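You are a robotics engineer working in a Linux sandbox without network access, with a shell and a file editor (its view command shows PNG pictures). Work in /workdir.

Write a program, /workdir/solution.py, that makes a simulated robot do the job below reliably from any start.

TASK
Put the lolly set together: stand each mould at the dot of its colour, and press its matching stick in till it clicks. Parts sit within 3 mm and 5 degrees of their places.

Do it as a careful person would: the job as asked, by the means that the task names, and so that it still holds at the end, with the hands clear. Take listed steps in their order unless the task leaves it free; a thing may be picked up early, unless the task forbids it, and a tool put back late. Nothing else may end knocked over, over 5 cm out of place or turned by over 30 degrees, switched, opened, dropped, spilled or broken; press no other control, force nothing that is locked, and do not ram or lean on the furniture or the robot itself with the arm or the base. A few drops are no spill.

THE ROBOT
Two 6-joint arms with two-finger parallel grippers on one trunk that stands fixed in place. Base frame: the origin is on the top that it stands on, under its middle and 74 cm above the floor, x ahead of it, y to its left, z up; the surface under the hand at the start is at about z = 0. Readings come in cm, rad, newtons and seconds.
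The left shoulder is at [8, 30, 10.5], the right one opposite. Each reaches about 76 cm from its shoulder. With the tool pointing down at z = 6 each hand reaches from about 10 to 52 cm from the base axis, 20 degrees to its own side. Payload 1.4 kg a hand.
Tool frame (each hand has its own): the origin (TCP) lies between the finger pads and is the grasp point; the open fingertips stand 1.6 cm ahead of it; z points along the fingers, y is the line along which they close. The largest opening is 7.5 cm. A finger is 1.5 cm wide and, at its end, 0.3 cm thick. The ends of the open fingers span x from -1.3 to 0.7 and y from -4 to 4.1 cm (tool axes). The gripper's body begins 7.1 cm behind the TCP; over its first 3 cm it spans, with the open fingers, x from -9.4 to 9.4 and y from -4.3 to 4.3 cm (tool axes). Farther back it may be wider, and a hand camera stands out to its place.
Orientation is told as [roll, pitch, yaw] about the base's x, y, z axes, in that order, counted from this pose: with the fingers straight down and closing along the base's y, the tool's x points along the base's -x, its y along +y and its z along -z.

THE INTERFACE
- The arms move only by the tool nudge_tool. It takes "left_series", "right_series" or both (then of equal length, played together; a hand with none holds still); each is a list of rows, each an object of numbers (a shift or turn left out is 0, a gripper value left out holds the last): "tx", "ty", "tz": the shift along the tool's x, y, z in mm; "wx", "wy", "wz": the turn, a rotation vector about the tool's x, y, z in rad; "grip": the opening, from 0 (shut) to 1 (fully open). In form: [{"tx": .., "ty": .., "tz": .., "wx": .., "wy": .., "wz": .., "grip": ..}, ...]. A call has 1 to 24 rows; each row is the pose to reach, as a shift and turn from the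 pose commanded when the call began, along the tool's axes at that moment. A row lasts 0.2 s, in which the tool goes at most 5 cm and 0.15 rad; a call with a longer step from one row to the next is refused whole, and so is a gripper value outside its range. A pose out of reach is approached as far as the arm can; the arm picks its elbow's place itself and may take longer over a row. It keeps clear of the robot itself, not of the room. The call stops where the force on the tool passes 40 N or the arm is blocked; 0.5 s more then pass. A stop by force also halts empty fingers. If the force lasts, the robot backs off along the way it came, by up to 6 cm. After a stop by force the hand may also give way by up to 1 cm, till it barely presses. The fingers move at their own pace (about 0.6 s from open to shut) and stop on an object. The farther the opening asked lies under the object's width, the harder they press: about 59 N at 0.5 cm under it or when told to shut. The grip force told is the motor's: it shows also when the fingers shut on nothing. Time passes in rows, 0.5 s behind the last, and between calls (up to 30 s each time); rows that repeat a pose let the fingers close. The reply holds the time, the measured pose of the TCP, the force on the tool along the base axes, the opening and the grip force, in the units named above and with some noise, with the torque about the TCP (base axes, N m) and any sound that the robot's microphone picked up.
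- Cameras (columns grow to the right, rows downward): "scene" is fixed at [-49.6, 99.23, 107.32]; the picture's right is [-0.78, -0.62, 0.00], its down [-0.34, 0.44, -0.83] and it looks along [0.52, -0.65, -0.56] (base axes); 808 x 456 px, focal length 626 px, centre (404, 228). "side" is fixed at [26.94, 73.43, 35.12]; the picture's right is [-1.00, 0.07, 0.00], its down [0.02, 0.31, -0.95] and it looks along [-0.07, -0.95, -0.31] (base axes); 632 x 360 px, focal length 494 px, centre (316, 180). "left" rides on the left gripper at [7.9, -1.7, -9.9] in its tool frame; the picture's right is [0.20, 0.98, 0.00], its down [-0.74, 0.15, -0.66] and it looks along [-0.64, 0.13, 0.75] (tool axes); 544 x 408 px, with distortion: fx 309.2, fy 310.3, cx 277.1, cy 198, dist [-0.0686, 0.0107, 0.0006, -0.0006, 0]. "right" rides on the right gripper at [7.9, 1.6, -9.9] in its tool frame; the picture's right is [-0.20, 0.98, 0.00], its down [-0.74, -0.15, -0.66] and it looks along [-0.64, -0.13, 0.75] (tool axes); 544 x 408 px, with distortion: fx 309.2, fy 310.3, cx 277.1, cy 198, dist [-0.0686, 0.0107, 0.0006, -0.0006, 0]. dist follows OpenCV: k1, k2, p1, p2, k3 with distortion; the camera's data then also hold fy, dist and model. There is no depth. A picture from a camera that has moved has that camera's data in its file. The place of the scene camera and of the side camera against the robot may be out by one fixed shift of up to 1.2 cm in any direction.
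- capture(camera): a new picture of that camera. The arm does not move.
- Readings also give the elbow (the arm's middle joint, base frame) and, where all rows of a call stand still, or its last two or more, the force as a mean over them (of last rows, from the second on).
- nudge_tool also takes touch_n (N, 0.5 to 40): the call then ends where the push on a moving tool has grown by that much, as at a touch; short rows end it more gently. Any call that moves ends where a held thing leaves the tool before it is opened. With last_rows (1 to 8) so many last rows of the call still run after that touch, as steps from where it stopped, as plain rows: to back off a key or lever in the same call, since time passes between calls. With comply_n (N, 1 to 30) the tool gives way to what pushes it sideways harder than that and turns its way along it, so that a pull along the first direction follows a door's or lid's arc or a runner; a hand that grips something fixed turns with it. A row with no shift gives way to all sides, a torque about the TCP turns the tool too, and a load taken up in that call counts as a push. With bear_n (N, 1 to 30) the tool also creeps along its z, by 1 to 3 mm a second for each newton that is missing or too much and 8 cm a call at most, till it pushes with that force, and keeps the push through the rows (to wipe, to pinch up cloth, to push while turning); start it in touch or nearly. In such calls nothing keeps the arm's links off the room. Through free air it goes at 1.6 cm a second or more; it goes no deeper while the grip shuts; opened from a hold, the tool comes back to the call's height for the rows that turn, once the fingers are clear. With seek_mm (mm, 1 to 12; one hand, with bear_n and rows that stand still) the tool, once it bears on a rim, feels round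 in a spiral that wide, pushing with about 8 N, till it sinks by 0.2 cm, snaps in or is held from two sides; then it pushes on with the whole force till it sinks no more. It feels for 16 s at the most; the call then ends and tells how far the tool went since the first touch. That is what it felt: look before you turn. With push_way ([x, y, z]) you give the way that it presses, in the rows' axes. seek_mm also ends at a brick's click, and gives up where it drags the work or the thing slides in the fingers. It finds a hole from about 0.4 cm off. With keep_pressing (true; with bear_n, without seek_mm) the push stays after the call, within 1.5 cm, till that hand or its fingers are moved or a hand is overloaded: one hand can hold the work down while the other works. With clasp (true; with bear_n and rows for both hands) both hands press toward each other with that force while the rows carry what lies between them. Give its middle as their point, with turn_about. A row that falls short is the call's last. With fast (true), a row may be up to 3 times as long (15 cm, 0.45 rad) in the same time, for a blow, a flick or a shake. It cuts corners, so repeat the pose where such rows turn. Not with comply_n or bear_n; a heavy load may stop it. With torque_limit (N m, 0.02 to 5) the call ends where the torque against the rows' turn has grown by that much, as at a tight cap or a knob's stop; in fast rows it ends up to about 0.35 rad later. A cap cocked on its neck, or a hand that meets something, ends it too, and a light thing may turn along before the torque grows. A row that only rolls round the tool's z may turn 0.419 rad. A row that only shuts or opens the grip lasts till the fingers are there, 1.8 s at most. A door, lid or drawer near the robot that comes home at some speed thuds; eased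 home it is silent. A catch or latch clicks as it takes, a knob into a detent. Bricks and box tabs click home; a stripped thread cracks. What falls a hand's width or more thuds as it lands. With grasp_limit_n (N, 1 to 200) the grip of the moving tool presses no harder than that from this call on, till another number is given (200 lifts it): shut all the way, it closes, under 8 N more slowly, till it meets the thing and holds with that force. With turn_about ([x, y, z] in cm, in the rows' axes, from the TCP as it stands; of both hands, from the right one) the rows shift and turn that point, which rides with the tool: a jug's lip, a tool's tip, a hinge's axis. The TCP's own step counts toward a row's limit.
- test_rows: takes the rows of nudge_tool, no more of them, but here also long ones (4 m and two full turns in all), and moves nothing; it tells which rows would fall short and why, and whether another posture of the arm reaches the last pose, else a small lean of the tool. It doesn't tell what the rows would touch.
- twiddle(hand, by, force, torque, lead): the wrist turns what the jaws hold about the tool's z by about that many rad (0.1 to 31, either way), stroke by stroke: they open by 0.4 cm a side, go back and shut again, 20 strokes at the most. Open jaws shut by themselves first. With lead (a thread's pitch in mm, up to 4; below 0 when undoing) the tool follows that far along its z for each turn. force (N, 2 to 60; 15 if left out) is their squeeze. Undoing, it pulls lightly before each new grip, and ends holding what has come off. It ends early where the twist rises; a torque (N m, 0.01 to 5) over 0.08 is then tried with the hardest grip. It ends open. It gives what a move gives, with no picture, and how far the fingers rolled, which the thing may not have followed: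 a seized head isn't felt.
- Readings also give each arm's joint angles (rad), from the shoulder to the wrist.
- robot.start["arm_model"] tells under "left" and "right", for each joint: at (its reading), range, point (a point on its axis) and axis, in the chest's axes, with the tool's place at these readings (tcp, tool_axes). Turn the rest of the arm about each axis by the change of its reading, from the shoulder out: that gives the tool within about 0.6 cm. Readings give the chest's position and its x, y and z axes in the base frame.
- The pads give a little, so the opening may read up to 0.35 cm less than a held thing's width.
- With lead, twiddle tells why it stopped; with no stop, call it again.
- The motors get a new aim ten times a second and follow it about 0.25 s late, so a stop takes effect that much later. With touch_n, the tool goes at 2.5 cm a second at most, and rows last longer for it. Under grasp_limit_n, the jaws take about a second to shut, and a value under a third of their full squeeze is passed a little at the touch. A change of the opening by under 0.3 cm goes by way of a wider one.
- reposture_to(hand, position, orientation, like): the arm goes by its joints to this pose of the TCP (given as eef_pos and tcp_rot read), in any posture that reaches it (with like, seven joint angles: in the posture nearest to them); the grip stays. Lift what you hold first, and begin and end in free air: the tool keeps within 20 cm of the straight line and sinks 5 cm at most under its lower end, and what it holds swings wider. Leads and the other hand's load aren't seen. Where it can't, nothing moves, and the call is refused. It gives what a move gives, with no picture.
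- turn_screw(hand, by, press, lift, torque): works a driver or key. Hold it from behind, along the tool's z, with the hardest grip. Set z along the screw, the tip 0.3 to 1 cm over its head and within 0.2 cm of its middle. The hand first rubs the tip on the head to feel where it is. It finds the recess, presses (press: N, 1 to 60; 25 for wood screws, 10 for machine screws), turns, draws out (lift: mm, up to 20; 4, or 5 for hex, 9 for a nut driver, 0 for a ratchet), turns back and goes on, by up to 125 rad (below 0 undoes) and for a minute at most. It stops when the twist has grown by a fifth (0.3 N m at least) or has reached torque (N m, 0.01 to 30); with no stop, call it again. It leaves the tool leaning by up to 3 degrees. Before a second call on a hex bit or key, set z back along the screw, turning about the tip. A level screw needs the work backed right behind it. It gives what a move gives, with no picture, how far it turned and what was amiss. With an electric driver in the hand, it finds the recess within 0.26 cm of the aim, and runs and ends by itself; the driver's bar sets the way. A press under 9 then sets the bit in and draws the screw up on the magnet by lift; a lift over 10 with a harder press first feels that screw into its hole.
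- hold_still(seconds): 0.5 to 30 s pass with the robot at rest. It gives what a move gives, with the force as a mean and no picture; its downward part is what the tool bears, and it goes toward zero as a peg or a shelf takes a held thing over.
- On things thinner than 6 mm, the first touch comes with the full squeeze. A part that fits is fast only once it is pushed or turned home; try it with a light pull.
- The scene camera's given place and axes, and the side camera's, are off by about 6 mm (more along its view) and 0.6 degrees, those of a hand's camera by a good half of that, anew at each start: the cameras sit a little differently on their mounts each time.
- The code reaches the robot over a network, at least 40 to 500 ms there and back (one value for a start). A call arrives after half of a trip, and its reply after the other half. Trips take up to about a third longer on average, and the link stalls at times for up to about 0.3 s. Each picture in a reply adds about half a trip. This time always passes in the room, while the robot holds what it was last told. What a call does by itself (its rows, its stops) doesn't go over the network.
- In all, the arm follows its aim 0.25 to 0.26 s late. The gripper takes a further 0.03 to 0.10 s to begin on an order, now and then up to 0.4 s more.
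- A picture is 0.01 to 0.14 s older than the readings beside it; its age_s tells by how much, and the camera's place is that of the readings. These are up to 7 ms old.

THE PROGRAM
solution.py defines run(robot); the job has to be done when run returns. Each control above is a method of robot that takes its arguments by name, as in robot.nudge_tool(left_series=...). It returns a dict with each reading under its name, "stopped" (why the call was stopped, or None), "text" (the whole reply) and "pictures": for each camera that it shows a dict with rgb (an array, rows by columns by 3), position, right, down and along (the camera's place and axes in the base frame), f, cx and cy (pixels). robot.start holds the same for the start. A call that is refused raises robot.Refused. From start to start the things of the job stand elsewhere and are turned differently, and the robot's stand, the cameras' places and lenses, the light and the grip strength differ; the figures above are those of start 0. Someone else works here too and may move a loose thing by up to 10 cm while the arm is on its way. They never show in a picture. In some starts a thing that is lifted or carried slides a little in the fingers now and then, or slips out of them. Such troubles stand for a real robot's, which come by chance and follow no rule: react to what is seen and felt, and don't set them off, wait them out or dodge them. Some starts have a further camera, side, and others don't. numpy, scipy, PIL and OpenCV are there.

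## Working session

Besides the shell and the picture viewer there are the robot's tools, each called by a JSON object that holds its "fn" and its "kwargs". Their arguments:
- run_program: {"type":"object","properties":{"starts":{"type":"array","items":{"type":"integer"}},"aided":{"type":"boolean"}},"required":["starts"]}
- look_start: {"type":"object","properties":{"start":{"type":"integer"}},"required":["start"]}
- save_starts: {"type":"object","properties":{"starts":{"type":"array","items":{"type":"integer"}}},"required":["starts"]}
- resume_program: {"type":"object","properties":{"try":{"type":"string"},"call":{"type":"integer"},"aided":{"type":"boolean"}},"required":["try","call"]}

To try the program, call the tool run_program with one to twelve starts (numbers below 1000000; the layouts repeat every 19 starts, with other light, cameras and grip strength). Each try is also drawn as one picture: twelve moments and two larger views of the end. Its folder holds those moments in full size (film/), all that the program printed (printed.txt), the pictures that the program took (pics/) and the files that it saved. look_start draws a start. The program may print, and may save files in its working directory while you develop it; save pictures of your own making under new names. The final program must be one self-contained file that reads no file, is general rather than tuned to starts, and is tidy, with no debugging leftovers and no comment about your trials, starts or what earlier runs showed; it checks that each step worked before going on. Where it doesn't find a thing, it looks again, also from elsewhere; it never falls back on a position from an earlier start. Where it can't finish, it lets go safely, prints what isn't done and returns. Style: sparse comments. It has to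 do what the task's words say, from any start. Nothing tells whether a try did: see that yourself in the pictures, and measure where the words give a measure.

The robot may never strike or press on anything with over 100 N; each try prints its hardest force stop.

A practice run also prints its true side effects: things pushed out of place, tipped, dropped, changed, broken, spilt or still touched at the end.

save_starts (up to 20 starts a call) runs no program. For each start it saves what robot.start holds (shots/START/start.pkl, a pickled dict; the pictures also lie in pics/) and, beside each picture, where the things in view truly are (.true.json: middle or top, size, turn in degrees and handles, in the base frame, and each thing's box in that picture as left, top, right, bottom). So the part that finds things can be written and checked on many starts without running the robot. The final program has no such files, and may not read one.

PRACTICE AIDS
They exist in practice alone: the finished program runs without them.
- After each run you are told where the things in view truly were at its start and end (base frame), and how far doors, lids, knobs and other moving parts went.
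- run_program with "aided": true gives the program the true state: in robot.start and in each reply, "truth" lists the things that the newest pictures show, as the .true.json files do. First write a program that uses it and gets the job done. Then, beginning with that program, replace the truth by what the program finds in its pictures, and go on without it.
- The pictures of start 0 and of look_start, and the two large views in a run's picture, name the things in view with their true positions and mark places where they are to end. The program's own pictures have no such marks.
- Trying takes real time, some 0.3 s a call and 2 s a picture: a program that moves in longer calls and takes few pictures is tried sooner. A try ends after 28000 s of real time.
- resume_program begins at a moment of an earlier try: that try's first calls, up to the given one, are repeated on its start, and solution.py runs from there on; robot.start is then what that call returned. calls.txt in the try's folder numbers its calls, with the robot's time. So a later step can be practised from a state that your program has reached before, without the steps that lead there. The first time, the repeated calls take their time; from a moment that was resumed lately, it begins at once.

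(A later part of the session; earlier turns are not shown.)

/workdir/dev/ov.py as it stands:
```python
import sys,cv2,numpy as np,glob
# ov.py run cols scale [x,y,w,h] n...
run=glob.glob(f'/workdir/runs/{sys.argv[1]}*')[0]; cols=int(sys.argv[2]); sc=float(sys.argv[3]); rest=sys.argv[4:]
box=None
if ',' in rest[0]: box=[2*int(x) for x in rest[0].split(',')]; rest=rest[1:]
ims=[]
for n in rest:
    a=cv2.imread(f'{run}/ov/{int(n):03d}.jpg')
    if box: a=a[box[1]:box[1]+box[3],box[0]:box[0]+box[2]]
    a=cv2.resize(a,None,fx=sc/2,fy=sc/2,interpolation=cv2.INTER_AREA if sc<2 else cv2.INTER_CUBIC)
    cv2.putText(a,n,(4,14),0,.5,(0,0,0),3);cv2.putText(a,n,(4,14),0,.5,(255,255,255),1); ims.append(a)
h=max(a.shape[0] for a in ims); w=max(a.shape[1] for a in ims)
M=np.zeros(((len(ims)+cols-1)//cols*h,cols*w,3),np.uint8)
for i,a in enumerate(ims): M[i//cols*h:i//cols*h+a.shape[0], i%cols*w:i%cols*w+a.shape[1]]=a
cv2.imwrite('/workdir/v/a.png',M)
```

```bash
cd /workdir; awk -v a=322 -v b=339 '{n=$1; sub("#","",n); n+=0} n>=a && n<=b' runs/020_start109/trace.txt | cut -c1-150 | grep -v PRINT | grep -v '== ' | head -32; echo; awk -v a=74 -v b=82 '{n=$1; sub("#","",n); n+=0} n>=a && n<=b' runs/020_start111/trace.txt | cut -c1-130 | grep -e yellow -e blue -e PLAN | head -24; ls runs/020_start109/ov | sed -n '160,175p' | tr '\n' ' '; ls runs/020_start111/ov | sed -n '30,42p' | tr '\n' ' '
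```

```text
  #322 r n=2 at [ 29.79 -49.46  10.35] off [ 0.26 -0.19 -0.22] [-0.01  0.21 -0.08] F [ 0.9 -0.3  0.4] w 3.8 
  #323 r n=2 at [ 29.71 -49.42  10.39] off [ 0.28 -0.23 -0.3 ] [0.09 0.27 0.08] F [ 1.8 -0.7  1. ] w 3.8 
  #324 find green stick 0.80 mid [ 29.55 -49.53   8.39] zaxis [-0.04  0.01  1.  ] xhead 2.6 
  #324 find blue stick 0.72 mid [ 43.17 -48.99   8.54] zaxis [0.01 0.   1.  ] xhead 2.4 
  #325 r n=5 at [ 29.68 -49.37  10.49] off [ 0.25 -0.18 -0.2 ] [-0.12  0.14  0.08] F [ 0.4 -1.7  0.7] w 1.1 
  #326 r n=3 at [ 29.59 -49.27  12.04] off [ 0.25 -0.11 -0.65] [-0.24  0.37  0.04] F [ 0.7 -0.3 -0.4] w 1.1 
  #327 r n=4 at [ 29.44 -49.27  14.86] off [ 0.17 -0.06 -0.28] [-0.25  0.48 -0.13] F [-0.9  1.6 -1.6] w 1.09 
  #328 r n=4 at [ 29.16 -49.1   17.17] off [-0.08  0.12 -0.09] [-0.14  0.43 -0.1 ] F [-1.5  2.4 -2.1] w 1.09 
  #329 load 0.86 px 6039 tool in part [0.22 0.   3.01] lean 13.9
  #330 TEXT stopped in row 17 (right hand): the held thing left the tool; the commanded pose is now the measured one ['heard: thud', 'stopped in row 1
  #331 r n=4 at [ 30.28 -23.59  22.51] off [-0.04 -0.01 -0.11] [-0.21  0.38  0.07] F [-0.2  0.3 -0.8] w 7.49 
  #332 r n=6 at [ 25.85 -24.73  17.95] off [ 0.19 -0.03 -0.05] [ 0.2   0.32 -0.35] F [2.5 0.5 1.9] w 7.49 
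  #333 stand [0.72, 0.71] [ 37.9  -19.99  -0.32] 8.0 bend [ 1.25  1.74 -0.54] 
  #333 find green mould 0.82 mid [ 39.   -22.39   4.37] zaxis [0.04 0.   1.  ] xhead 7.9 
  #334 r n=13 at [ 30.01 -25.95  17.8 ] off [-0.26 -0.08 -0.2 ] [0.01 0.48 0.39] F [-1.9  0.8 -2.3] w 7.49 
  #335 stand [0.92, 0.92] [ 39.14 -19.74   0.24] 7.4 bend [ 0.43 -1.74 -0.59] 
  #335 find green mould 0.69 mid [ 39.36 -22.31   5.54] zaxis [0. 0. 1.] xhead 7.6 
  #336 r n=19 at [ 29.68 -30.84  17.85] off [ 0.13 -0.04 -0.15] [-0.19  0.73 -0.2 ] F [ 0.3 -0.2  0.4] w 7.49 
  #337 stand [0.79, 0.51] [ 38.81 -19.89  -0.07] 8.1 bend [ 1.11  0.88 -0.72] 
  #337 find green mould 0.61 mid [ 39.35 -22.26   4.91] zaxis [0.   0.01 1.  ] xhead 8.1 
  #338 r n=11 at [ 28.71 -28.49  17.9 ] off [-0.16 -0.11 -0.1 ] [-0.63  0.63  0.66] F [-1.5  0.2 -1.2] w 7.49 
  #339 stand [0.89, 0.89] [ 38.9  -19.8    0.05] 7.7 bend [ 1.34 -0.27 -0.73] 
  #339 find green mould 0.74 mid [ 39.6  -22.13   4.92] zaxis [ 0.01 -0.02  1.  ] xhead 8.1 
  #339 find green stick 0.87 mid [ 33.58 -27.26   2.04] zaxis [-0.21  0.94 -0.25] xhead 16.6 
  #339 PLAN right at [0.  0.  2.9] z [ 0.26  0.   -0.97] y [0. 1. 0.] open 3.8

  #78 find yellow mould 0.97 mid [38.01 21.81  1.6 ] zaxis [-0.09 -1.    0.  ] xhead -5.3 
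  #78 find blue mould 0.70 mid [44.38 21.44  0.77] zaxis [-0.06 -1.    0.06] xhead -3.9 
  #78 find blue mould 0.71 mid [44.54 21.33  0.61] zaxis [-0.05 -1.    0.06] xhead -2.9 
#78 PRINT Trying again: the yellow mould has moved
#82 t=144.3 == grasp ['mould', 'yellow']
#82 PRINT Trying again: there is no way to grip the yellow mould
086.jpg 089.jpg 092.jpg 097.jpg 099.jpg 101.jpg 104.jpg 107.jpg 112.jpg 115.jpg 117.jpg 119.jpg 121.jpg 
```

```bash
cd /workdir; python dev/ov.py 020_start109 2 1 335 339; cp v/a.png v/b.png; ls runs/020_start111/ov | sed -n '24,31p' | tr '\n' ' '; awk -v a=64 -v b=82 '{n=$1; sub("#","",n); n+=0} n>=a && n<=b' runs/020_start111/trace.txt | cut -c1-130 | grep -v -e green -e red| tail -32; python dev/ov.py 020_start111 2 1 75 78; python - <<'E'
import cv2,numpy as np
cv2.imwrite('/workdir/v/a.png',np.vstack([cv2.imread('/workdir/v/b.png'),cv2.imread('/workdir/v/a.png')]))
E
```

```text
063.jpg 065.jpg 067.jpg 071.jpg 073.jpg 078.jpg 086.jpg 089.jpg   #67 stand [1.0, 1.0] [ 33.04 -16.73  -0.13] 11.1 bend [-0.44 -2.23 -0.28] 
  #67 load 0.94 px 10402 tool in part [ 0.2  -0.   -0.33] lean 10.1
  #67 MEASURE [-0.01 -0.04  0.03] [-0.1   0.   -0.01] tip [-0.01 -0.05 -8.77]
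#67 t=117.2 == let_go ['right']
  #68 r n=4 at [31.65 -9.13  9.13] off [ 0.17 -0.05  0.27] [-0.09  0.27  0.02] F [1.8 0.7 1.2] w 4.18 
  #69 r n=5 at [31.57 -9.23 13.26] off [-0.08 -0.1  -0.37] [-0.24  0.36  0.03] F [-0.5 -0.8 -0.5] w 4.18 
  #70 r n=6 at [29.75 -9.83 17.87] off [ 0.26  0.23 -0.13] [-0.44 -0.23  0.02] F [1.1 1.9 0.7] w 4.18 
  #71 stand [0.94, 0.94] [ 33.19 -17.02  -0.08] 10.8 bend [-0.48 -2.67 -0.3 ] 
  #71 SEATED True mould 0.99 [-0.01 -0.03 -0.06] [ 0.36 -0.93 -0.74] as stick 0.00 0.72
#71 t=124.0 == fit ['mould', 'yellow']
#71 t=124.0 == grasp ['mould', 'yellow']
  #71 PLAN left at [ 0.    0.59 -6.61] z [ 0.   -0.96  0.28] y [ 1. -0. -0.] open 7.4
  #72 l n=15 at [33.47 25.23 10.16] off [-0.04  0.15  0.39] [ 0.09 -0.37  0.54] F [0.1 0.5 1. ] w 7.48 
  #73 find yellow mould 0.96 mid [33.41 22.17  1.91] zaxis [-0.03 -1.   -0.01] xhead -1.6 
  #73 find blue mould 0.76 mid [43.4  21.75  1.2 ] zaxis [-0.02 -1.    0.  ] xhead -1.4 
  #73 PLAN left at [ 0.    0.56 -6.61] z [ 0.   -0.96  0.27] y [1. 0. 0.] open 7.4
  #74 l n=4 at [33.82 24.43  6.43] off [0.14 0.07 0.43] [ 0.18 -0.87 -0.26] F [0.1 0.4 1.8] w 7.48 
  #75 l n=2 at [33.58 24.24  5.88] off [ 0.05 -0.05  0.32] [ 0.04 -0.56 -0.15] F [-2.6 -0.2  0.3] w 7.48 
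  #76 l n=2 at [33.57 24.33  5.83] off [-0.06 -0.08  0.15] [-0.1  -0.15  0.05] F [-0.3  0.5  0.8] w 7.48 
  #77 l n=2 at [33.6  24.38  5.8 ] off [-0.13 -0.06 -0.04] [-0.24  0.2  -0.02] F [-1.8 -0.3 -0.3] w 7.48 
  #78 find yellow mould 0.97 mid [38.01 21.81  1.6 ] zaxis [-0.09 -1.    0.  ] xhead -5.3 
  #78 find blue mould 0.70 mid [44.38 21.44  0.77] zaxis [-0.06 -1.    0.06] xhead -3.9 
  #78 find blue mould 0.71 mid [44.54 21.33  0.61] zaxis [-0.05 -1.    0.06] xhead -2.9 
#78 PRINT Trying again: the yellow mould has moved
#78 t=136.5 == regroup []
  #79 r n=4 at [29.66 -9.82 17.94] off [ 0.17  0.24 -0.06] [-0.18 -0.07 -0.02] F [1.6 1.9 1.1] w 7.47 
  #80 l n=4 at [33.61 25.32  9.08] off [-0.23 -0.11 -0.58] [ 0.24  0.94 -0.02] F [-0.5  0.  -1.2] w 7.48 
  #81 l n=3 at [33.46 25.36 12.29] off [-0.15  0.04 -0.29] [-0.05  0.55 -0.2 ] F [-1.  -0.8 -1.3] w 7.48 
  #82 l n=4 at [33.39 25.4  15.37] off [-0.07  0.04 -0.42] [ 0.15  0.81 -0.03] F [-0.1  0.3 -1.6] w 7.48 
#82 t=144.3 == grasp ['mould', 'yellow']
#82 PRINT Trying again: there is no way to grip the yellow mould
#82 t=144.3 == regroup [][ WARN:0@0.012] global loadsave.cpp:275 findDecoder imread_('/workdir/runs/020_start111/ov/075.jpg'): can't open/read file: check file path/integrity
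Traceback (most recent call last):
  File "/workdir/dev/ov.py", line 10, in <module>
    a=cv2.resize(a,None,fx=sc/2,fy=sc/2,interpolation=cv2.INTER_AREA if sc<2 else cv2.INTER_CUBIC)
cv2.error: OpenCV(4.12.0) /io/opencv/modules/imgproc/src/resize.cpp:4208: error: (-215:Assertion failed) !ssize.empty() in function 'resize'
```

View /workdir/v/a.png

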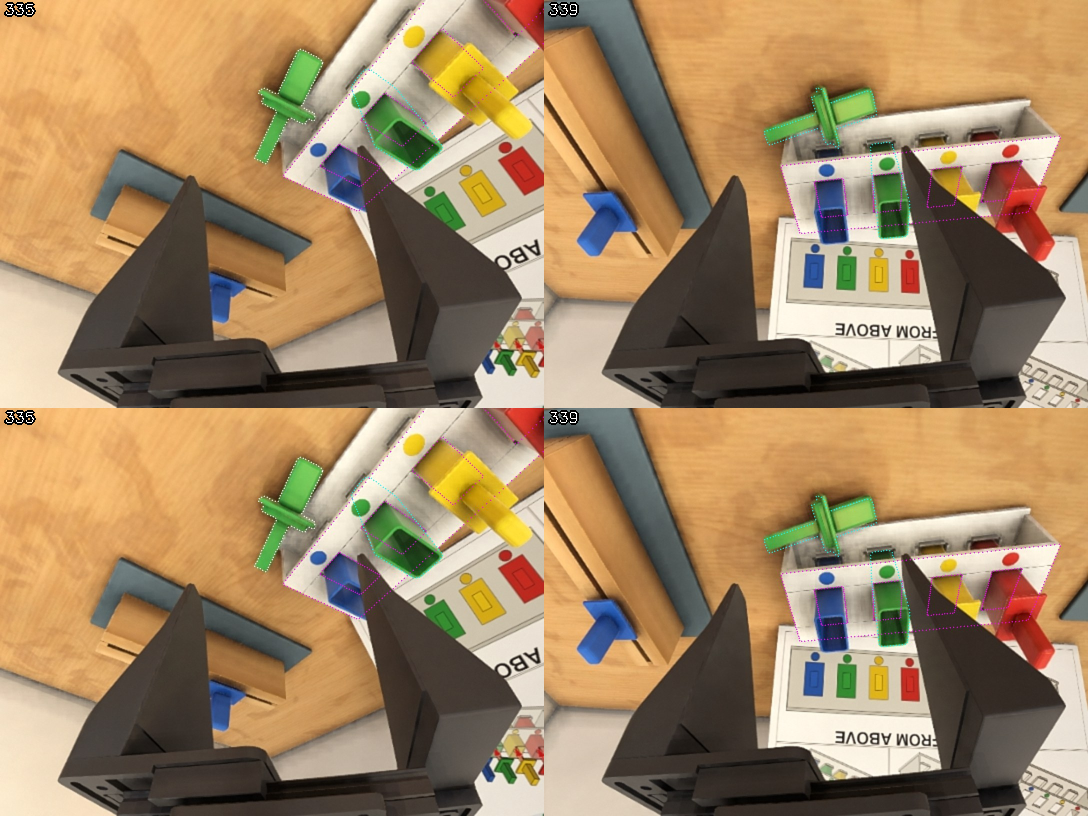

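```bash
cd /workdir; awk -v a=0 -v b=140 '{n=$1; sub("#","",n); n+=0} n>=a && n<=b' runs/020_start111/trace.txt | grep -e ' find ' -e PLAN | awk -v a=70 '{n=$1; sub("#","",n); n+=0} n>=a && n<=93'| cut -c1-130 | head -40; python dev/ov.py 020_start111 2 1 73 78 86 89
```

```text
  #71 PLAN left at [ 0.    0.59 -6.61] z [ 0.   -0.96  0.28] y [ 1. -0. -0.] open 7.4
  #73 find yellow mould 0.96 mid [33.41 22.17  1.91] zaxis [-0.03 -1.   -0.01] xhead -1.6 
  #73 find green mould 0.87 mid [33.02  9.98  1.69] zaxis [-0.03 -1.    0.02] xhead -1.7 
  #73 find blue mould 0.76 mid [43.4  21.75  1.2 ] zaxis [-0.02 -1.    0.  ] xhead -1.4 
  #73 PLAN left at [ 0.    0.56 -6.61] z [ 0.   -0.96  0.27] y [1. 0. 0.] open 7.4
  #78 find yellow mould 0.97 mid [38.01 21.81  1.6 ] zaxis [-0.09 -1.    0.  ] xhead -5.3 
  #78 find green mould 0.84 mid [33.32  9.61  1.72] zaxis [-0.04 -1.    0.03] xhead -2.1 
  #78 find blue mould 0.70 mid [44.38 21.44  0.77] zaxis [-0.06 -1.    0.06] xhead -3.9 
  #78 find blue mould 0.71 mid [44.54 21.33  0.61] zaxis [-0.05 -1.    0.06] xhead -2.9 
  #83 PLAN left at [ 0.    0.75 -6.58] z [ 0.   -0.97  0.23] y [1. 0. 0.] open 7.4
  #86 find green mould 0.95 mid [33.33 10.24  1.97] zaxis [-0.03 -1.   -0.04] xhead -1.7 
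  #86 PLAN left at [ 0.    0.5  -6.62] z [ 0.   -0.95  0.3 ] y [ 1. -0.  0.] open 7.4
  #89 find green mould 0.89 mid [33.54 10.23  1.88] zaxis [-0.03 -1.   -0.03] xhead -1.5 
  #92 find green mould 0.74 mid [33.74 10.07  1.78] zaxis [-0.03 -1.   -0.01] xhead -1.5 
```

View /workdir/v/a.png

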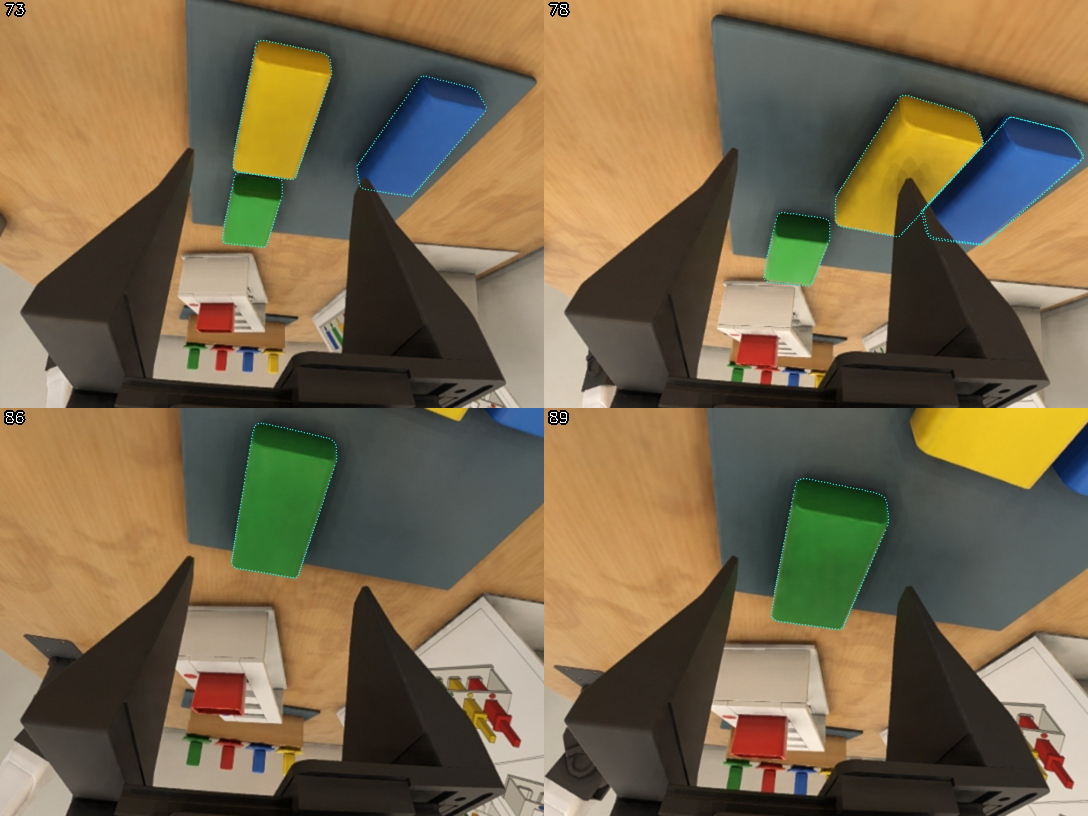

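```bash
cd /workdir; awk -v a=266 -v b=470 '{n=$1; sub("#","",n); n+=0} n>=a && n<=b' runs/020_start107/trace.txt | grep -e '==' -e 'red stick' -e TEXT -e PLAN -e ' load' -e PRINT | grep -v -e park | cut -c1-150 | awk '!/PLAN/ || !s[$3$5$6$7$8]++' | head -75
```

```text
  #270 load 0.78 px 5866 tool in part [ 0.05 -0.    2.82] lean 14.7
#270 t=352.7 == press_stick []
  #271 TEXT stopped in row 16 (right hand): the held thing left the tool; the commanded pose is now the measured one ['heard: thud', 'stopped in row 1
#271 PRINT Trying again: a part has slipped out of the right hand
#271 t=357.2 == regroup []
#272 t=359.0 == search ['stick', 'red']
#274 t=361.1 == study ['right', 'stick', 'red']
  #280 find red stick 0.82 mid [ 51.85 -34.29   2.85] zaxis [-0.72 -0.05 -0.69] xhead -177.8 
#280 t=372.8 == grasp ['stick', 'red']
  #280 PLAN right at [ 0.36 -0.   -4.75] z [-0.88  0.    0.48] y [0. 1. 0.] open 2.9
  #282 find red stick 0.79 mid [ 51.96 -33.75   2.92] zaxis [-0.73 -0.02 -0.68] xhead -174.3 
  #282 PLAN right at [ 0.37  0.   -4.74] z [-0.88 -0.    0.47] y [-0.  1.  0.] open 2.9
  #287 find red stick 0.68 mid [ 52.09 -33.4    2.95] zaxis [-0.73 -0.01 -0.68] xhead -174.2 
  #292 find red stick 0.67 mid [ 52.23 -33.24   2.64] zaxis [-0.8  -0.02 -0.6 ] xhead -174.6 
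  #297 find red stick 0.64 mid [ 52.29 -33.22   2.99] zaxis [-0.8  -0.03 -0.6 ] xhead -177.8 
  #300 TEXT stopped in row 3 (right hand): the held thing left the tool; the commanded pose is now the measured one ['stopped in row 3 (right hand): t
#300 PRINT Trying again: the right arm was stopped: stopped in row 3 (right hand): the held thing left the tool; the commanded pose is now the measure
#300 t=400.0 == regroup []
#303 t=404.4 == lay_down ['right']
#309 t=417.2 == let_go ['right']
#311 t=420.4 == grasp ['stick', 'red']
  #311 PLAN left at [ 0.47  0.   -4.58] z [-0.81 -0.    0.59] y [-0. -1. -0.] open 2.9
  #315 find red stick: none
  #315 find red stick: none
#315 PRINT Trying again: the red stick is not where it was
#315 t=432.3 == regroup []
#317 t=435.6 == search ['stick', 'red']
#329 t=465.4 == study ['left', 'stick', 'red']
#339 t=489.7 == study ['right', 'stick', 'red']
  #345 find red stick 0.81 mid [ 52.64 -33.53   2.11] zaxis [-0.84 -0.02 -0.55] xhead -175.4 
#345 t=504.5 == grasp ['stick', 'red']
  #345 PLAN right at [ 0.42  0.   -3.67] z [-0.95  0.    0.31] y [0. 1. 0.] open 2.9
  #347 find red stick 0.81 mid [ 52.61 -33.54   2.93] zaxis [-0.86 -0.02 -0.51] xhead -177.2 
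  #347 PLAN right at [ 0.43  0.   -3.65] z [-0.96  0.    0.26] y [-0.  1. -0.] open 2.9
  #352 find red stick 0.73 mid [ 53.24 -33.25   2.54] zaxis [-0.8  -0.03 -0.6 ] xhead -174.9 
  #357 find red stick 0.59 mid [ 52.77 -33.18   2.83] zaxis [-0.86 -0.02 -0.51] xhead -177.5 
  #362 load 0.82 px 7491 tool in part [ 0.48 -0.01 -3.85] lean 80.8
#362 t=532.3 == lay_down ['right']
#368 t=547.2 == let_go ['right']
#370 t=550.6 == grasp ['stick', 'red']
  #370 PLAN left at [ 0.49  0.   -4.48] z [-0.91  0.    0.41] y [-0. -1. -0.] open 2.9
  #374 find red stick 0.85 mid [20.5  -5.62  2.59] zaxis [ 0.52 -0.8  -0.29] xhead -59.5 
  #374 PLAN left at [ 0.48  0.   -4.55] z [-0.85  0.    0.53] y [ 0. -1.  0.] open 2.9
  #376 find red stick 0.90 mid [20.32 -5.59  2.62] zaxis [ 0.51 -0.81 -0.3 ] xhead -56.9 
  #379 find red stick 0.92 mid [20.37 -5.54  2.72] zaxis [ 0.51 -0.81 -0.3 ] xhead -57.4 
  #384 find red stick 0.86 mid [20.25 -5.46  2.9 ] zaxis [ 0.51 -0.81 -0.3 ] xhead -56.5 
  #389 load 0.86 px 487 tool in part [ 0.25  0.   -4.42] lean 57.6
#389 t=577.7 == hand_over []
  #391 load 0.86 px 487 tool in part [ 0.25  0.   -4.42] lean 57.6
  #410 load 0.84 px 6094 tool in part [ 0.09 -0.03  2.98] lean 15.5
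#411 t=608.7 == press_stick []
  #413 load 0.95 px 6094 tool in part [ 0.09 -0.03  2.98] lean 15.5
  #415 load 0.99 px 6094 tool in part [ 0.09 -0.03  2.98] lean 15.5
  #417 load 0.98 px 6094 tool in part [ 0.09 -0.03  2.98] lean 15.5
  #419 load 0.95 px 6094 tool in part [ 0.09 -0.03  2.98] lean 15.5
  #421 load 0.96 px 6094 tool in part [ 0.09 -0.03  2.98] lean 15.5
  #423 load 0.98 px 6094 tool in part [ 0.09 -0.03  2.98] lean 15.5
  #425 load 0.98 px 6094 tool in part [ 0.09 -0.03  2.98] lean 15.5
  #427 load 0.95 px 6094 tool in part [ 0.09 -0.03  2.98] lean 15.5
  #429 load 0.97 px 6094 tool in part [ 0.09 -0.03  2.98] lean 15.5
  #430 TEXT None ['heard: snap']
  #431 load 0.97 px 6094 tool in part [ 0.09 -0.03  2.98] lean 15.5
#432 t=628.6 == let_go ['right']
#436 t=633.5 == fit ['stick', 'yellow']
#436 t=633.5 == grasp ['stick', 'yellow']
  #436 PLAN right at [0.  0.  2.9] z [-0.26  0.   -0.97] y [-0. -1.  0.] open 3.8
  #449 load 0.85 px 5901 tool in part [0.1  0.01 2.81] lean 16.6
#449 t=650.7 == press_stick []
  #451 load 0.91 px 5901 tool in part [0.1  0.01 2.81] lean 16.6
  #453 load 0.90 px 5901 tool in part [0.1  0.01 2.81] lean 16.6
  #455 load 0.94 px 5901 tool in part [0.1  0.01 2.81] lean 16.6
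  #457 load 0.98 px 5901 tool in part [0.1  0.01 2.81] lean 16.6
  #459 load 0.92 px 5901 tool in part [0.1  0.01 2.81] lean 16.6
  #461 load 0.96 px 5901 tool in part [0.1  0.01 2.81] lean 16.6
  #463 load 0.96 px 5901 tool in part [0.1  0.01 2.81] lean 16.6
```

```bash
cd /workdir/src; wc -l *.py; cat build.sh; cat a_geo.py
```

```text
  199 a_geo.py
  387 b_vis.py
  209 c_arm.py
  607 d_job.py
    9 ed.py
  141 z_dev.py
 1552 total
#!/bin/sh
cd /workdir/src
cat a_geo.py b_vis.py c_arm.py d_job.py > ../solution.py
[ "$1" = final ] || cat z_dev.py >> ../solution.py
python -c "import sys; sys.path.insert(0,'/workdir'); import solution"
"""Puts the lolly set together. Lengths are in cm, poses are 4x4 matrices.

The left hand picks up a lying mould and hands it to the right, which stands it in its
slot. The right hand then presses in the sticks. All fine moves are steered by fitting
the parts' outlines to the hand cameras' pictures.
"""
from collections import namedtuple
from contextlib import suppress
from itertools import permutations, product

import cv2
import numpy as np
from numpy.linalg import LinAlgError, inv, norm
from scipy.spatial.transform import Rotation


# ---------------------------------------------------------------- geometry

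UP = np.array([0.0, 0.0, 1.0])
DOWN = np.diag([-1.0, 1.0, -1.0])


def rot(vector):
    return cv2.Rodrigues(np.asarray(vector, float))[0]


def rotvec(R):
    return Rotation.from_matrix(R[:3, :3]).as_rotvec()


def rx(degrees):
    return rot([np.radians(degrees), 0, 0])


def ry(degrees):
    return rot([0, np.radians(degrees), 0])


def rz(degrees):
    return rot([0, 0, np.radians(degrees)])


def pose(R=None, p=(0, 0, 0)):
    T = np.eye(4)
    if R is not None:
        T[:3, :3] = R
    T[:3, 3] = p
    return T


def shift(x=0.0, y=0.0, z=0.0):
    return pose(None, (x, y, z))


def tool(p, yaw=0.0, lean=0.0):
    return pose(rz(yaw) @ ry(-lean) @ DOWN, p)


def apply(T, points):
    return np.asarray(points, float) @ T[:3, :3].T + T[:3, 3]


def placed(T, solids):
    return [apply(T, P) for P in solids]


def turned(T, R, pivot):
    return pose(R, pivot - R @ pivot) @ T


def between(A, B, t):
    R = A[:3, :3] @ rot(t * rotvec(A[:3, :3].T @ B[:3, :3]))
    return pose(R, (1 - t) * A[:3, 3] + t * B[:3, 3])


def apart(A, B):
    """Distance and angle (degrees) between two poses."""
    return norm(A[:3, 3] - B[:3, 3]), np.degrees(norm(rotvec(A[:3, :3].T @ B[:3, :3])))


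def heading(v):
    return np.degrees(np.arctan2(v[1], v[0]))


def tilt(v):
    return np.degrees(np.arccos(np.clip(v[2], -1, 1)))


def onto(a, b):
    """The least rotation that takes direction a to b."""
    axis = np.cross(a, b)
    return rot(axis / (norm(axis) + 1e-12) * np.arctan2(norm(axis), a @ b))


def ring(w, d, z, r=0.0):
    corners = ((1, 1), (-1, 1), (-1, -1), (1, -1))
    arc = np.radians([0, 30, 60, 90] if r else [0])
    return np.array([[sx * (w / 2 - r) + r * np.cos(a), sy * (d / 2 - r) + r * np.sin(a), z]
                     for k, (sx, sy) in enumerate(corners) for a in arc + k * np.pi / 2])


def block(w, d, z0, z1, r=0.0):
    return np.vstack([ring(w, d, z0, r), ring(w, d, z1, r)])


def filled(solids):
    """Points spread over and through convex solids."""
    return np.vstack([(P[:, None] * t + P * (1 - t)).reshape(-1, 3) for P in solids for t in (0.25, 0.5)])


def loop(corners, gap):
    """Points along a closed polygon, with its direction at each."""
    points, ways = [], []
    for a, e in zip(corners, np.roll(corners, -1, 0) - corners):
        n = max(1, round(norm(e) / gap))
        points += [a + e * (i + 0.5) / n for i in range(n)]
        ways += [e] * n
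    return np.array(points), np.array(ways)


# ---------------------------------------------------------------- the set and the hand

# Hue ranges with their least saturation, in pictures balanced on the table's wood.
COLOURS = {'red': [(-25, 17, 0.32), (-25, 10, 0.25)], 'yellow': [(38.5, 68, 0.38), (33, 40, 0.88)],
           'green': [(80, 168, 0.34), (70, 140, 0.2)], 'blue': [(202, 250, 0.42), (215, 270, 0.2)]}
WOOD = np.array([1.0, 0.734, 0.43])

# A part's frame: x across its width, z up as assembled, origin where cap and mouth meet.
HALF_TURN = pose(rz(180))
SHAPES = {
    'mould': [np.vstack([ring(4.8, 2.6, 0, 0.47), ring(4.16, 2.28, -8.8, 0.5)])],
    'stick': [block(5.2, 3.0, 0, 0.2, 0.18),
              np.vstack([block(2.32, 1.17, 0.2, 4.2, 0.36), ring(2.2, 1.06, 4.4, 0.3),
                         ring(1.98, 0.82, 4.5, 0.18), ring(1.62, 0.46, 4.55)]),
              block(4.2, 2.0, -0.7, 0, 0.3),
              block(1.2, 0.25, -5.75, -0.7)]}
LENGTH = {'mould': 8.8, 'stick': 5.75}
END_FOR_END = pose(rx(180), [0, 0, -LENGTH['mould']])
RESTS = {'mould': pose(rx(90), [0, 0, 1.8]), 'stick': shift(z=7.55)}
ATTITUDES = ([rz(yaw) @ rx(tip) for tip in (0, 180) for yaw in range(0, 180, 15)] +
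             [rz(yaw) @ rx(tip) @ rz(roll) for tip in (25, 45, 60, 75, 90, 105, 120, 135)
              for yaw in range(0, 360, 15) for roll in (0, 45, 90, 135)])
INNER_RIM = loop(ring(4.37, 2.17, 0, 0.25), 0.1)
RAIL = block(6.4, 3.0, -7.55, -0.75)  # the holder under a stick

# The stand's frame: y along the row of slots, dots towards -x, origin on the table.
PLATE_Z, SEAT_Z, PITCH, DOT_X, DOT_R = 6.3, 9.65, 5.2, -3.48, 0.69
SLOT_YS = PITCH * (np.arange(4) - 1.5)
PLATE = loop(ring(9.0, 23.4, PLATE_Z)[::-1], 0.35)
HOLE = loop(ring(4.74, 2.62, PLATE_Z), 0.25)
DOT = loop(np.array([rz(-a) @ [DOT_R + 0.01, 0, PLATE_Z] for a in range(0, 360, 18)]), 1.0)

# Sections of a finger: z, front x, back x, inner y, outer y (tool axes, from the pad).
FINGER = [(1.6, 0.64, -0.44, 0.02, 0.29), (0.23, 0.67, -1.65, 0.01, 0.51),
          (-1.17, 0.68, -2.92, 0.09, 0.76), (-3.31, 0.69, -4.83, 0.22, 1.63),
          (-5.38, 0.66, -7.5, 0.34, 2.53), (-6.26, 0.67, -9.0, 0.27, 2.52)]
MOUNTS = {'left': pose(rot(np.radians([-34.33, -27.98, 74.70])), [7.92, -1.58, -9.95]),
          'right': pose(rot(np.radians([-29.50, -36.28, 96.80])), [7.88, 1.68, -9.92])}


def finger_solids(width):
    solids = []
    for side in (1, -1):
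        cuts = [np.array([[x, side * (width / 2 + y), z] for x, y in
                          ((front, inner), (front, outer), (back, inner + 0.25), (back, inner))])
                for z, front, back, inner, outer in FINGER]
        solids += [np.vstack(pair) for pair in zip(cuts, cuts[1:])]
    return solids


def hand_solids(width):
    palm = block(6.0, max(width + 5.4, 9.0), -8.0, -6.0) + [-2.25, 0, 0]
    return finger_solids(width) + [palm]


def hand_points(width):
    body = [[x, y, -7.1] for x in np.linspace(-9.4, 9.4, 20) for y in np.linspace(-4.3, 4.3, 10)]
    return np.vstack([filled(finger_solids(width)), body])


class Relief:
    """The height of solids over the table, widened by a margin."""
    CORNER, CELL, CELLS = np.array([-20, -90]), 0.2, np.array([500, 900])

    def __init__(self, solids, margin, floor):
        heights = np.full(self.CELLS[::-1], floor, np.float32)
        for P in sorted(solids, key=lambda P: P[:, 2].max()):
            cv2.fillConvexPoly(heights, cv2.convexHull(self.cells(P)), max(P[:, 2].max(), floor))
        size = 2 * round(margin / self.CELL) + 1
        self.heights = cv2.dilate(heights, cv2.getStructuringElement(cv2.MORPH_ELLIPSE, (size, size)))

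    def cells(self, P):
        return np.clip(np.round((P[:, :2] - self.CORNER) / self.CELL), 0, self.CELLS - 1).astype(np.int32)

    def clearance(self, P):
        u, v = self.cells(P).T
        return (P[:, 2] - self.heights[v, u]).min()
```

```bash
cd /workdir/src; cat c_arm.py
```

```text
# ---------------------------------------------------------------- arms

class Setback(Exception):
    """A step did not come off."""


class OutOfReach(Setback):
    pass


class NotFound(Setback):
    pass


class Chain:
    """An arm's kinematics, to tell which poses it reaches."""
    JOINTS = [0, 1, 3, 4, 5, 6]

    def __init__(self, model, chest):
        self.at = np.array(model['at'])[self.JOINTS]
        self.limits = np.array(model['range'])[self.JOINTS]
        self.points = np.array(model['point'])[self.JOINTS] + chest
        axes = np.array(model['axis'], float)[self.JOINTS]
        self.axes = axes / norm(axes, axis=1)[:, None]
        self.tool = pose(Rotation.from_matrix(np.array(model['tool_axes']).T).as_matrix(), model['tcp'] + chest)

    def forward(self, q):
        T, points, axes = np.eye(4), [], []
        for angle, point, axis in zip(q - self.at, self.points, self.axes):
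            points.append(apply(T, point))
            axes.append(T[:3, :3] @ axis)
            T = T @ turned(np.eye(4), rot(axis * angle), point)
        T = T @ self.tool
        return T, np.hstack([np.cross(axes, T[:3, 3] - points), axes]).T

    def solve(self, T, margin=0.04):
        q, weight = np.append(self.at[:5], 0), np.array([1, 1, 1, 20, 20, 20])
        q[0] += np.radians(heading(T[:3, 3] - self.points[0]) - heading(self.tool[:3, 3] - self.points[0]))
        for _ in range(40):
            F, J = self.forward(q)
            miss = np.append(T[:3, 3] - F[:3, 3], rotvec(T[:3, :3] @ F[:3, :3].T)) * weight
            if norm(miss) < 0.02:
                return q
            J = J * weight[:, None]
            d = np.linalg.solve(J.T @ J + 0.5 * np.eye(6), J.T @ miss)
            last = q
            q = np.clip(q + d * min(1, 0.5 / abs(d).max()), self.limits[:, 0] + margin, self.limits[:, 1] - margin)
            if abs(q - last).max() < 1e-4:
                break
        return None


class Arm:
    def __init__(self, robot, side, readings):
        self.robot, self.side, self.readings = robot, side, readings
        self.chain = Chain(readings['arm_model'][side], np.array(readings['chest position'], float))
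        self.base = self.chain.points[0] * [1, 1, 0]
        self.mount, self.calibrated = MOUNTS[side], False
        self.gains = colour_balance(readings['pictures'][side])
        self.bend = np.eye(4)  # the hand's true attitude against the one read
        self.aim = self.read()
        self.load, self.held_width = None, 0.0  # the load is (kind, colour, its pose in the tool)
        self.clicked, self.dropped_at = False, None

    def read(self):
        R = Rotation.from_euler('xyz', self.readings[self.side + '_tcp_rot']).as_matrix()
        return pose(R @ DOWN, self.readings[self.side + '_eef_pos'])

    @property
    def pose(self):
        return self.read() @ self.bend

    @property
    def width(self):
        return self.readings[self.side + '_gripper_width']

    @property
    def joints(self):
        return np.array(self.readings[self.side + '_joint angles'])[Chain.JOINTS]

    def points(self):
        """Points on the hand and its load, in the tool's frame."""
        load = [filled(placed(self.load[2], SHAPES[self.load[0]]))] if self.load else []
        return np.vstack([hand_points(self.width)] + load)

    def calibrate(self, picture):
        if not self.calibrated and self.width > 7:
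            mount, share = fit_mount(View(picture, self.gains), self.side, self.width)
            if share > 0.5:
                self.mount, self.calibrated = mount, True

    def look(self):
        picture = self.robot.capture(camera=self.side)['pictures'][self.side]
        self.calibrate(picture)
        view = View(picture, self.gains)
        view.T = self.pose @ self.mount
        view.hidden = view.hiding(placed(self.pose, hand_solids(self.width)), 2)
        return view

    def level(self, view, T):
        """Corrects the hand's attitude by T, a pose seen to be tilted but known to be level."""
        before = self.pose
        fix = turned(np.eye(4), onto(T[:3, 2], UP), before[:3, 3])
        self.bend = inv(self.read()) @ fix @ before
        view.T = fix @ view.T
        return fix @ T

    def reaches(self, T):
        own, trunk, other = (norm(T[:2, 3] - self.base[:2] * side) for side in (1, 0, [1, -1]))
        return own > 10 and trunk > 14.5 and other > 22 and self.chain.solve(T @ inv(self.bend)) is not None

    def leaning(self, T, pivot=None, most=60):
        """T, leant outwards about the pivot as little as the wrist's range allows."""
        out = (T[:3, 3] - self.base) * [1, 1, 0]
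        axis = np.cross(out / norm(out), UP)
        for lean in np.radians([a for a in (*range(12), *range(12, 61, 3)) if a <= most]):
            L = turned(T, rot(axis * lean), T[:3, 3] if pivot is None else pivot)
            if self.reaches(L):
                return L
        raise OutOfReach(f'the {self.side} hand cannot reach {np.round(T[:3, 3])}')

    def route(self, goal):
        """Poses on the way to the goal by the joints, which keeps the wrist in its range."""
        start, end = self.joints, self.chain.solve(goal @ inv(self.bend))
        if end is None:
            raise OutOfReach(f'the {self.side} hand cannot reach {np.round(goal[:3, 3])}')
        distance, angle = apart(self.pose, goal)
        steps = np.linspace(0, 1, int(max(distance / 3, angle / 14, abs(end - start).max() / 0.4)) + 2)
        return [self.chain.forward(start + t * (end - start))[0] @ self.bend for t in steps]

    def play(self, aims, grip=None):
        """Sends commanded poses as rows; false if the arm fell short."""
        for first in range(0, len(aims), 24):
            rows = []
            for T in aims[first:first + 24]:
                D = inv(self.aim) @ T
                values = np.append(10 * D[:3, 3], rotvec(D)).tolist()
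                rows.append(dict(zip(('tx', 'ty', 'tz', 'wx', 'wy', 'wz'), values)))
                if grip is not None:
                    rows[-1]['grip'] = float(np.clip(grip / 7.5, 0, 1))
            reply = self.robot.nudge_tool(**{self.side + '_series': rows})
            self.readings.update(reply)
            short = reply['stopped'] or 'out of reach' in reply['text']
            self.aim = self.read() if short else T
            self.clicked |= 'snap' in reply['text'] or 'click' in reply['text']
            if self.load and self.width < self.held_width / 2 - 0.2:
                self.load, self.dropped_at = None, self.pose[:3, 3]
                raise Setback(f'a part has slipped out of the {self.side} hand')
            if reply['stopped']:
                raise Setback(f'the {self.side} arm was stopped: {reply["stopped"]}')
            if short:
                return False
        return True

    def line(self, start, end, step):
        distance, angle = apart(start, end)
        n = int(max(1, np.ceil(distance / step), np.ceil(angle / 7)))
        return [between(start, end, (i + 1) / n) for i in range(n)]

    def move(self, *goals, step=3.0, grip=None):
        aims = [self.aim]
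        for goal in goals:
            aims += self.line(aims[-1], goal @ inv(self.bend), step)
        self.play(aims[1:] + aims[-1:], grip)
        distance, angle = apart(self.pose, goals[-1])
        if distance > 3 or angle > 10:
            raise Setback(f'the {self.side} hand did not arrive')

    def ahead_of(self, target, firm):
        """The target, led by as much as the command now leads the arm, within a limit."""
        now, most = self.read(), firm * np.array([0.5, 0.5, 0.9])
        lead = np.clip(self.aim[:3, 3] - now[:3, 3], -most, most)
        twist = np.clip(rotvec(self.aim[:3, :3] @ now[:3, :3].T), -0.03 * firm, 0.03 * firm)
        return pose(rot(twist) @ target[:3, :3], target[:3, 3] + lead)

    def tare(self):
        """At rest in free air, a lead beyond the joints' friction is sag and counts no more."""
        self.aim = self.ahead_of(self.read(), 0.85)

    def nudge(self, goal, firm=1.0):
        """Moves by what is missing to the goal, which takes up the arm's sag and lag."""
        aim = self.ahead_of(goal @ inv(self.bend), firm)
        return self.play(self.line(self.aim, aim, 1.0) + [aim])

    def reach_to(self, goal):
        if apart(self.pose, goal)[0] > 1:
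            self.move(goal, step=1.5)
        for _ in range(3):
            distance, angle = apart(self.pose, goal)
            if distance < 0.15 and angle < 1 or not self.nudge(goal):
                break

    def open(self, width):
        self.load = None
        self.play([self.aim] * 4, width)

    def take(self, kind, colour, T, girth):
        """Shuts the fingers on a part at T, which squares it between the pads."""
        grip, opening = inv(self.pose) @ T, self.width
        across = max(grip[:3, :2].T, key=lambda axis: abs(axis[1]))
        grip = pose(onto(across, np.array([0, np.sign(across[1]), 0]))) @ grip
        grip[1, 3] = 0
        self.play([self.aim] * 5, 0)
        if not girth - 0.9 < self.width < girth + 0.4:
            self.open(opening)
            raise Setback(f'the {self.side} hand missed the {colour} {kind}')
        self.load, self.held_width = (kind, colour, grip), self.width
```

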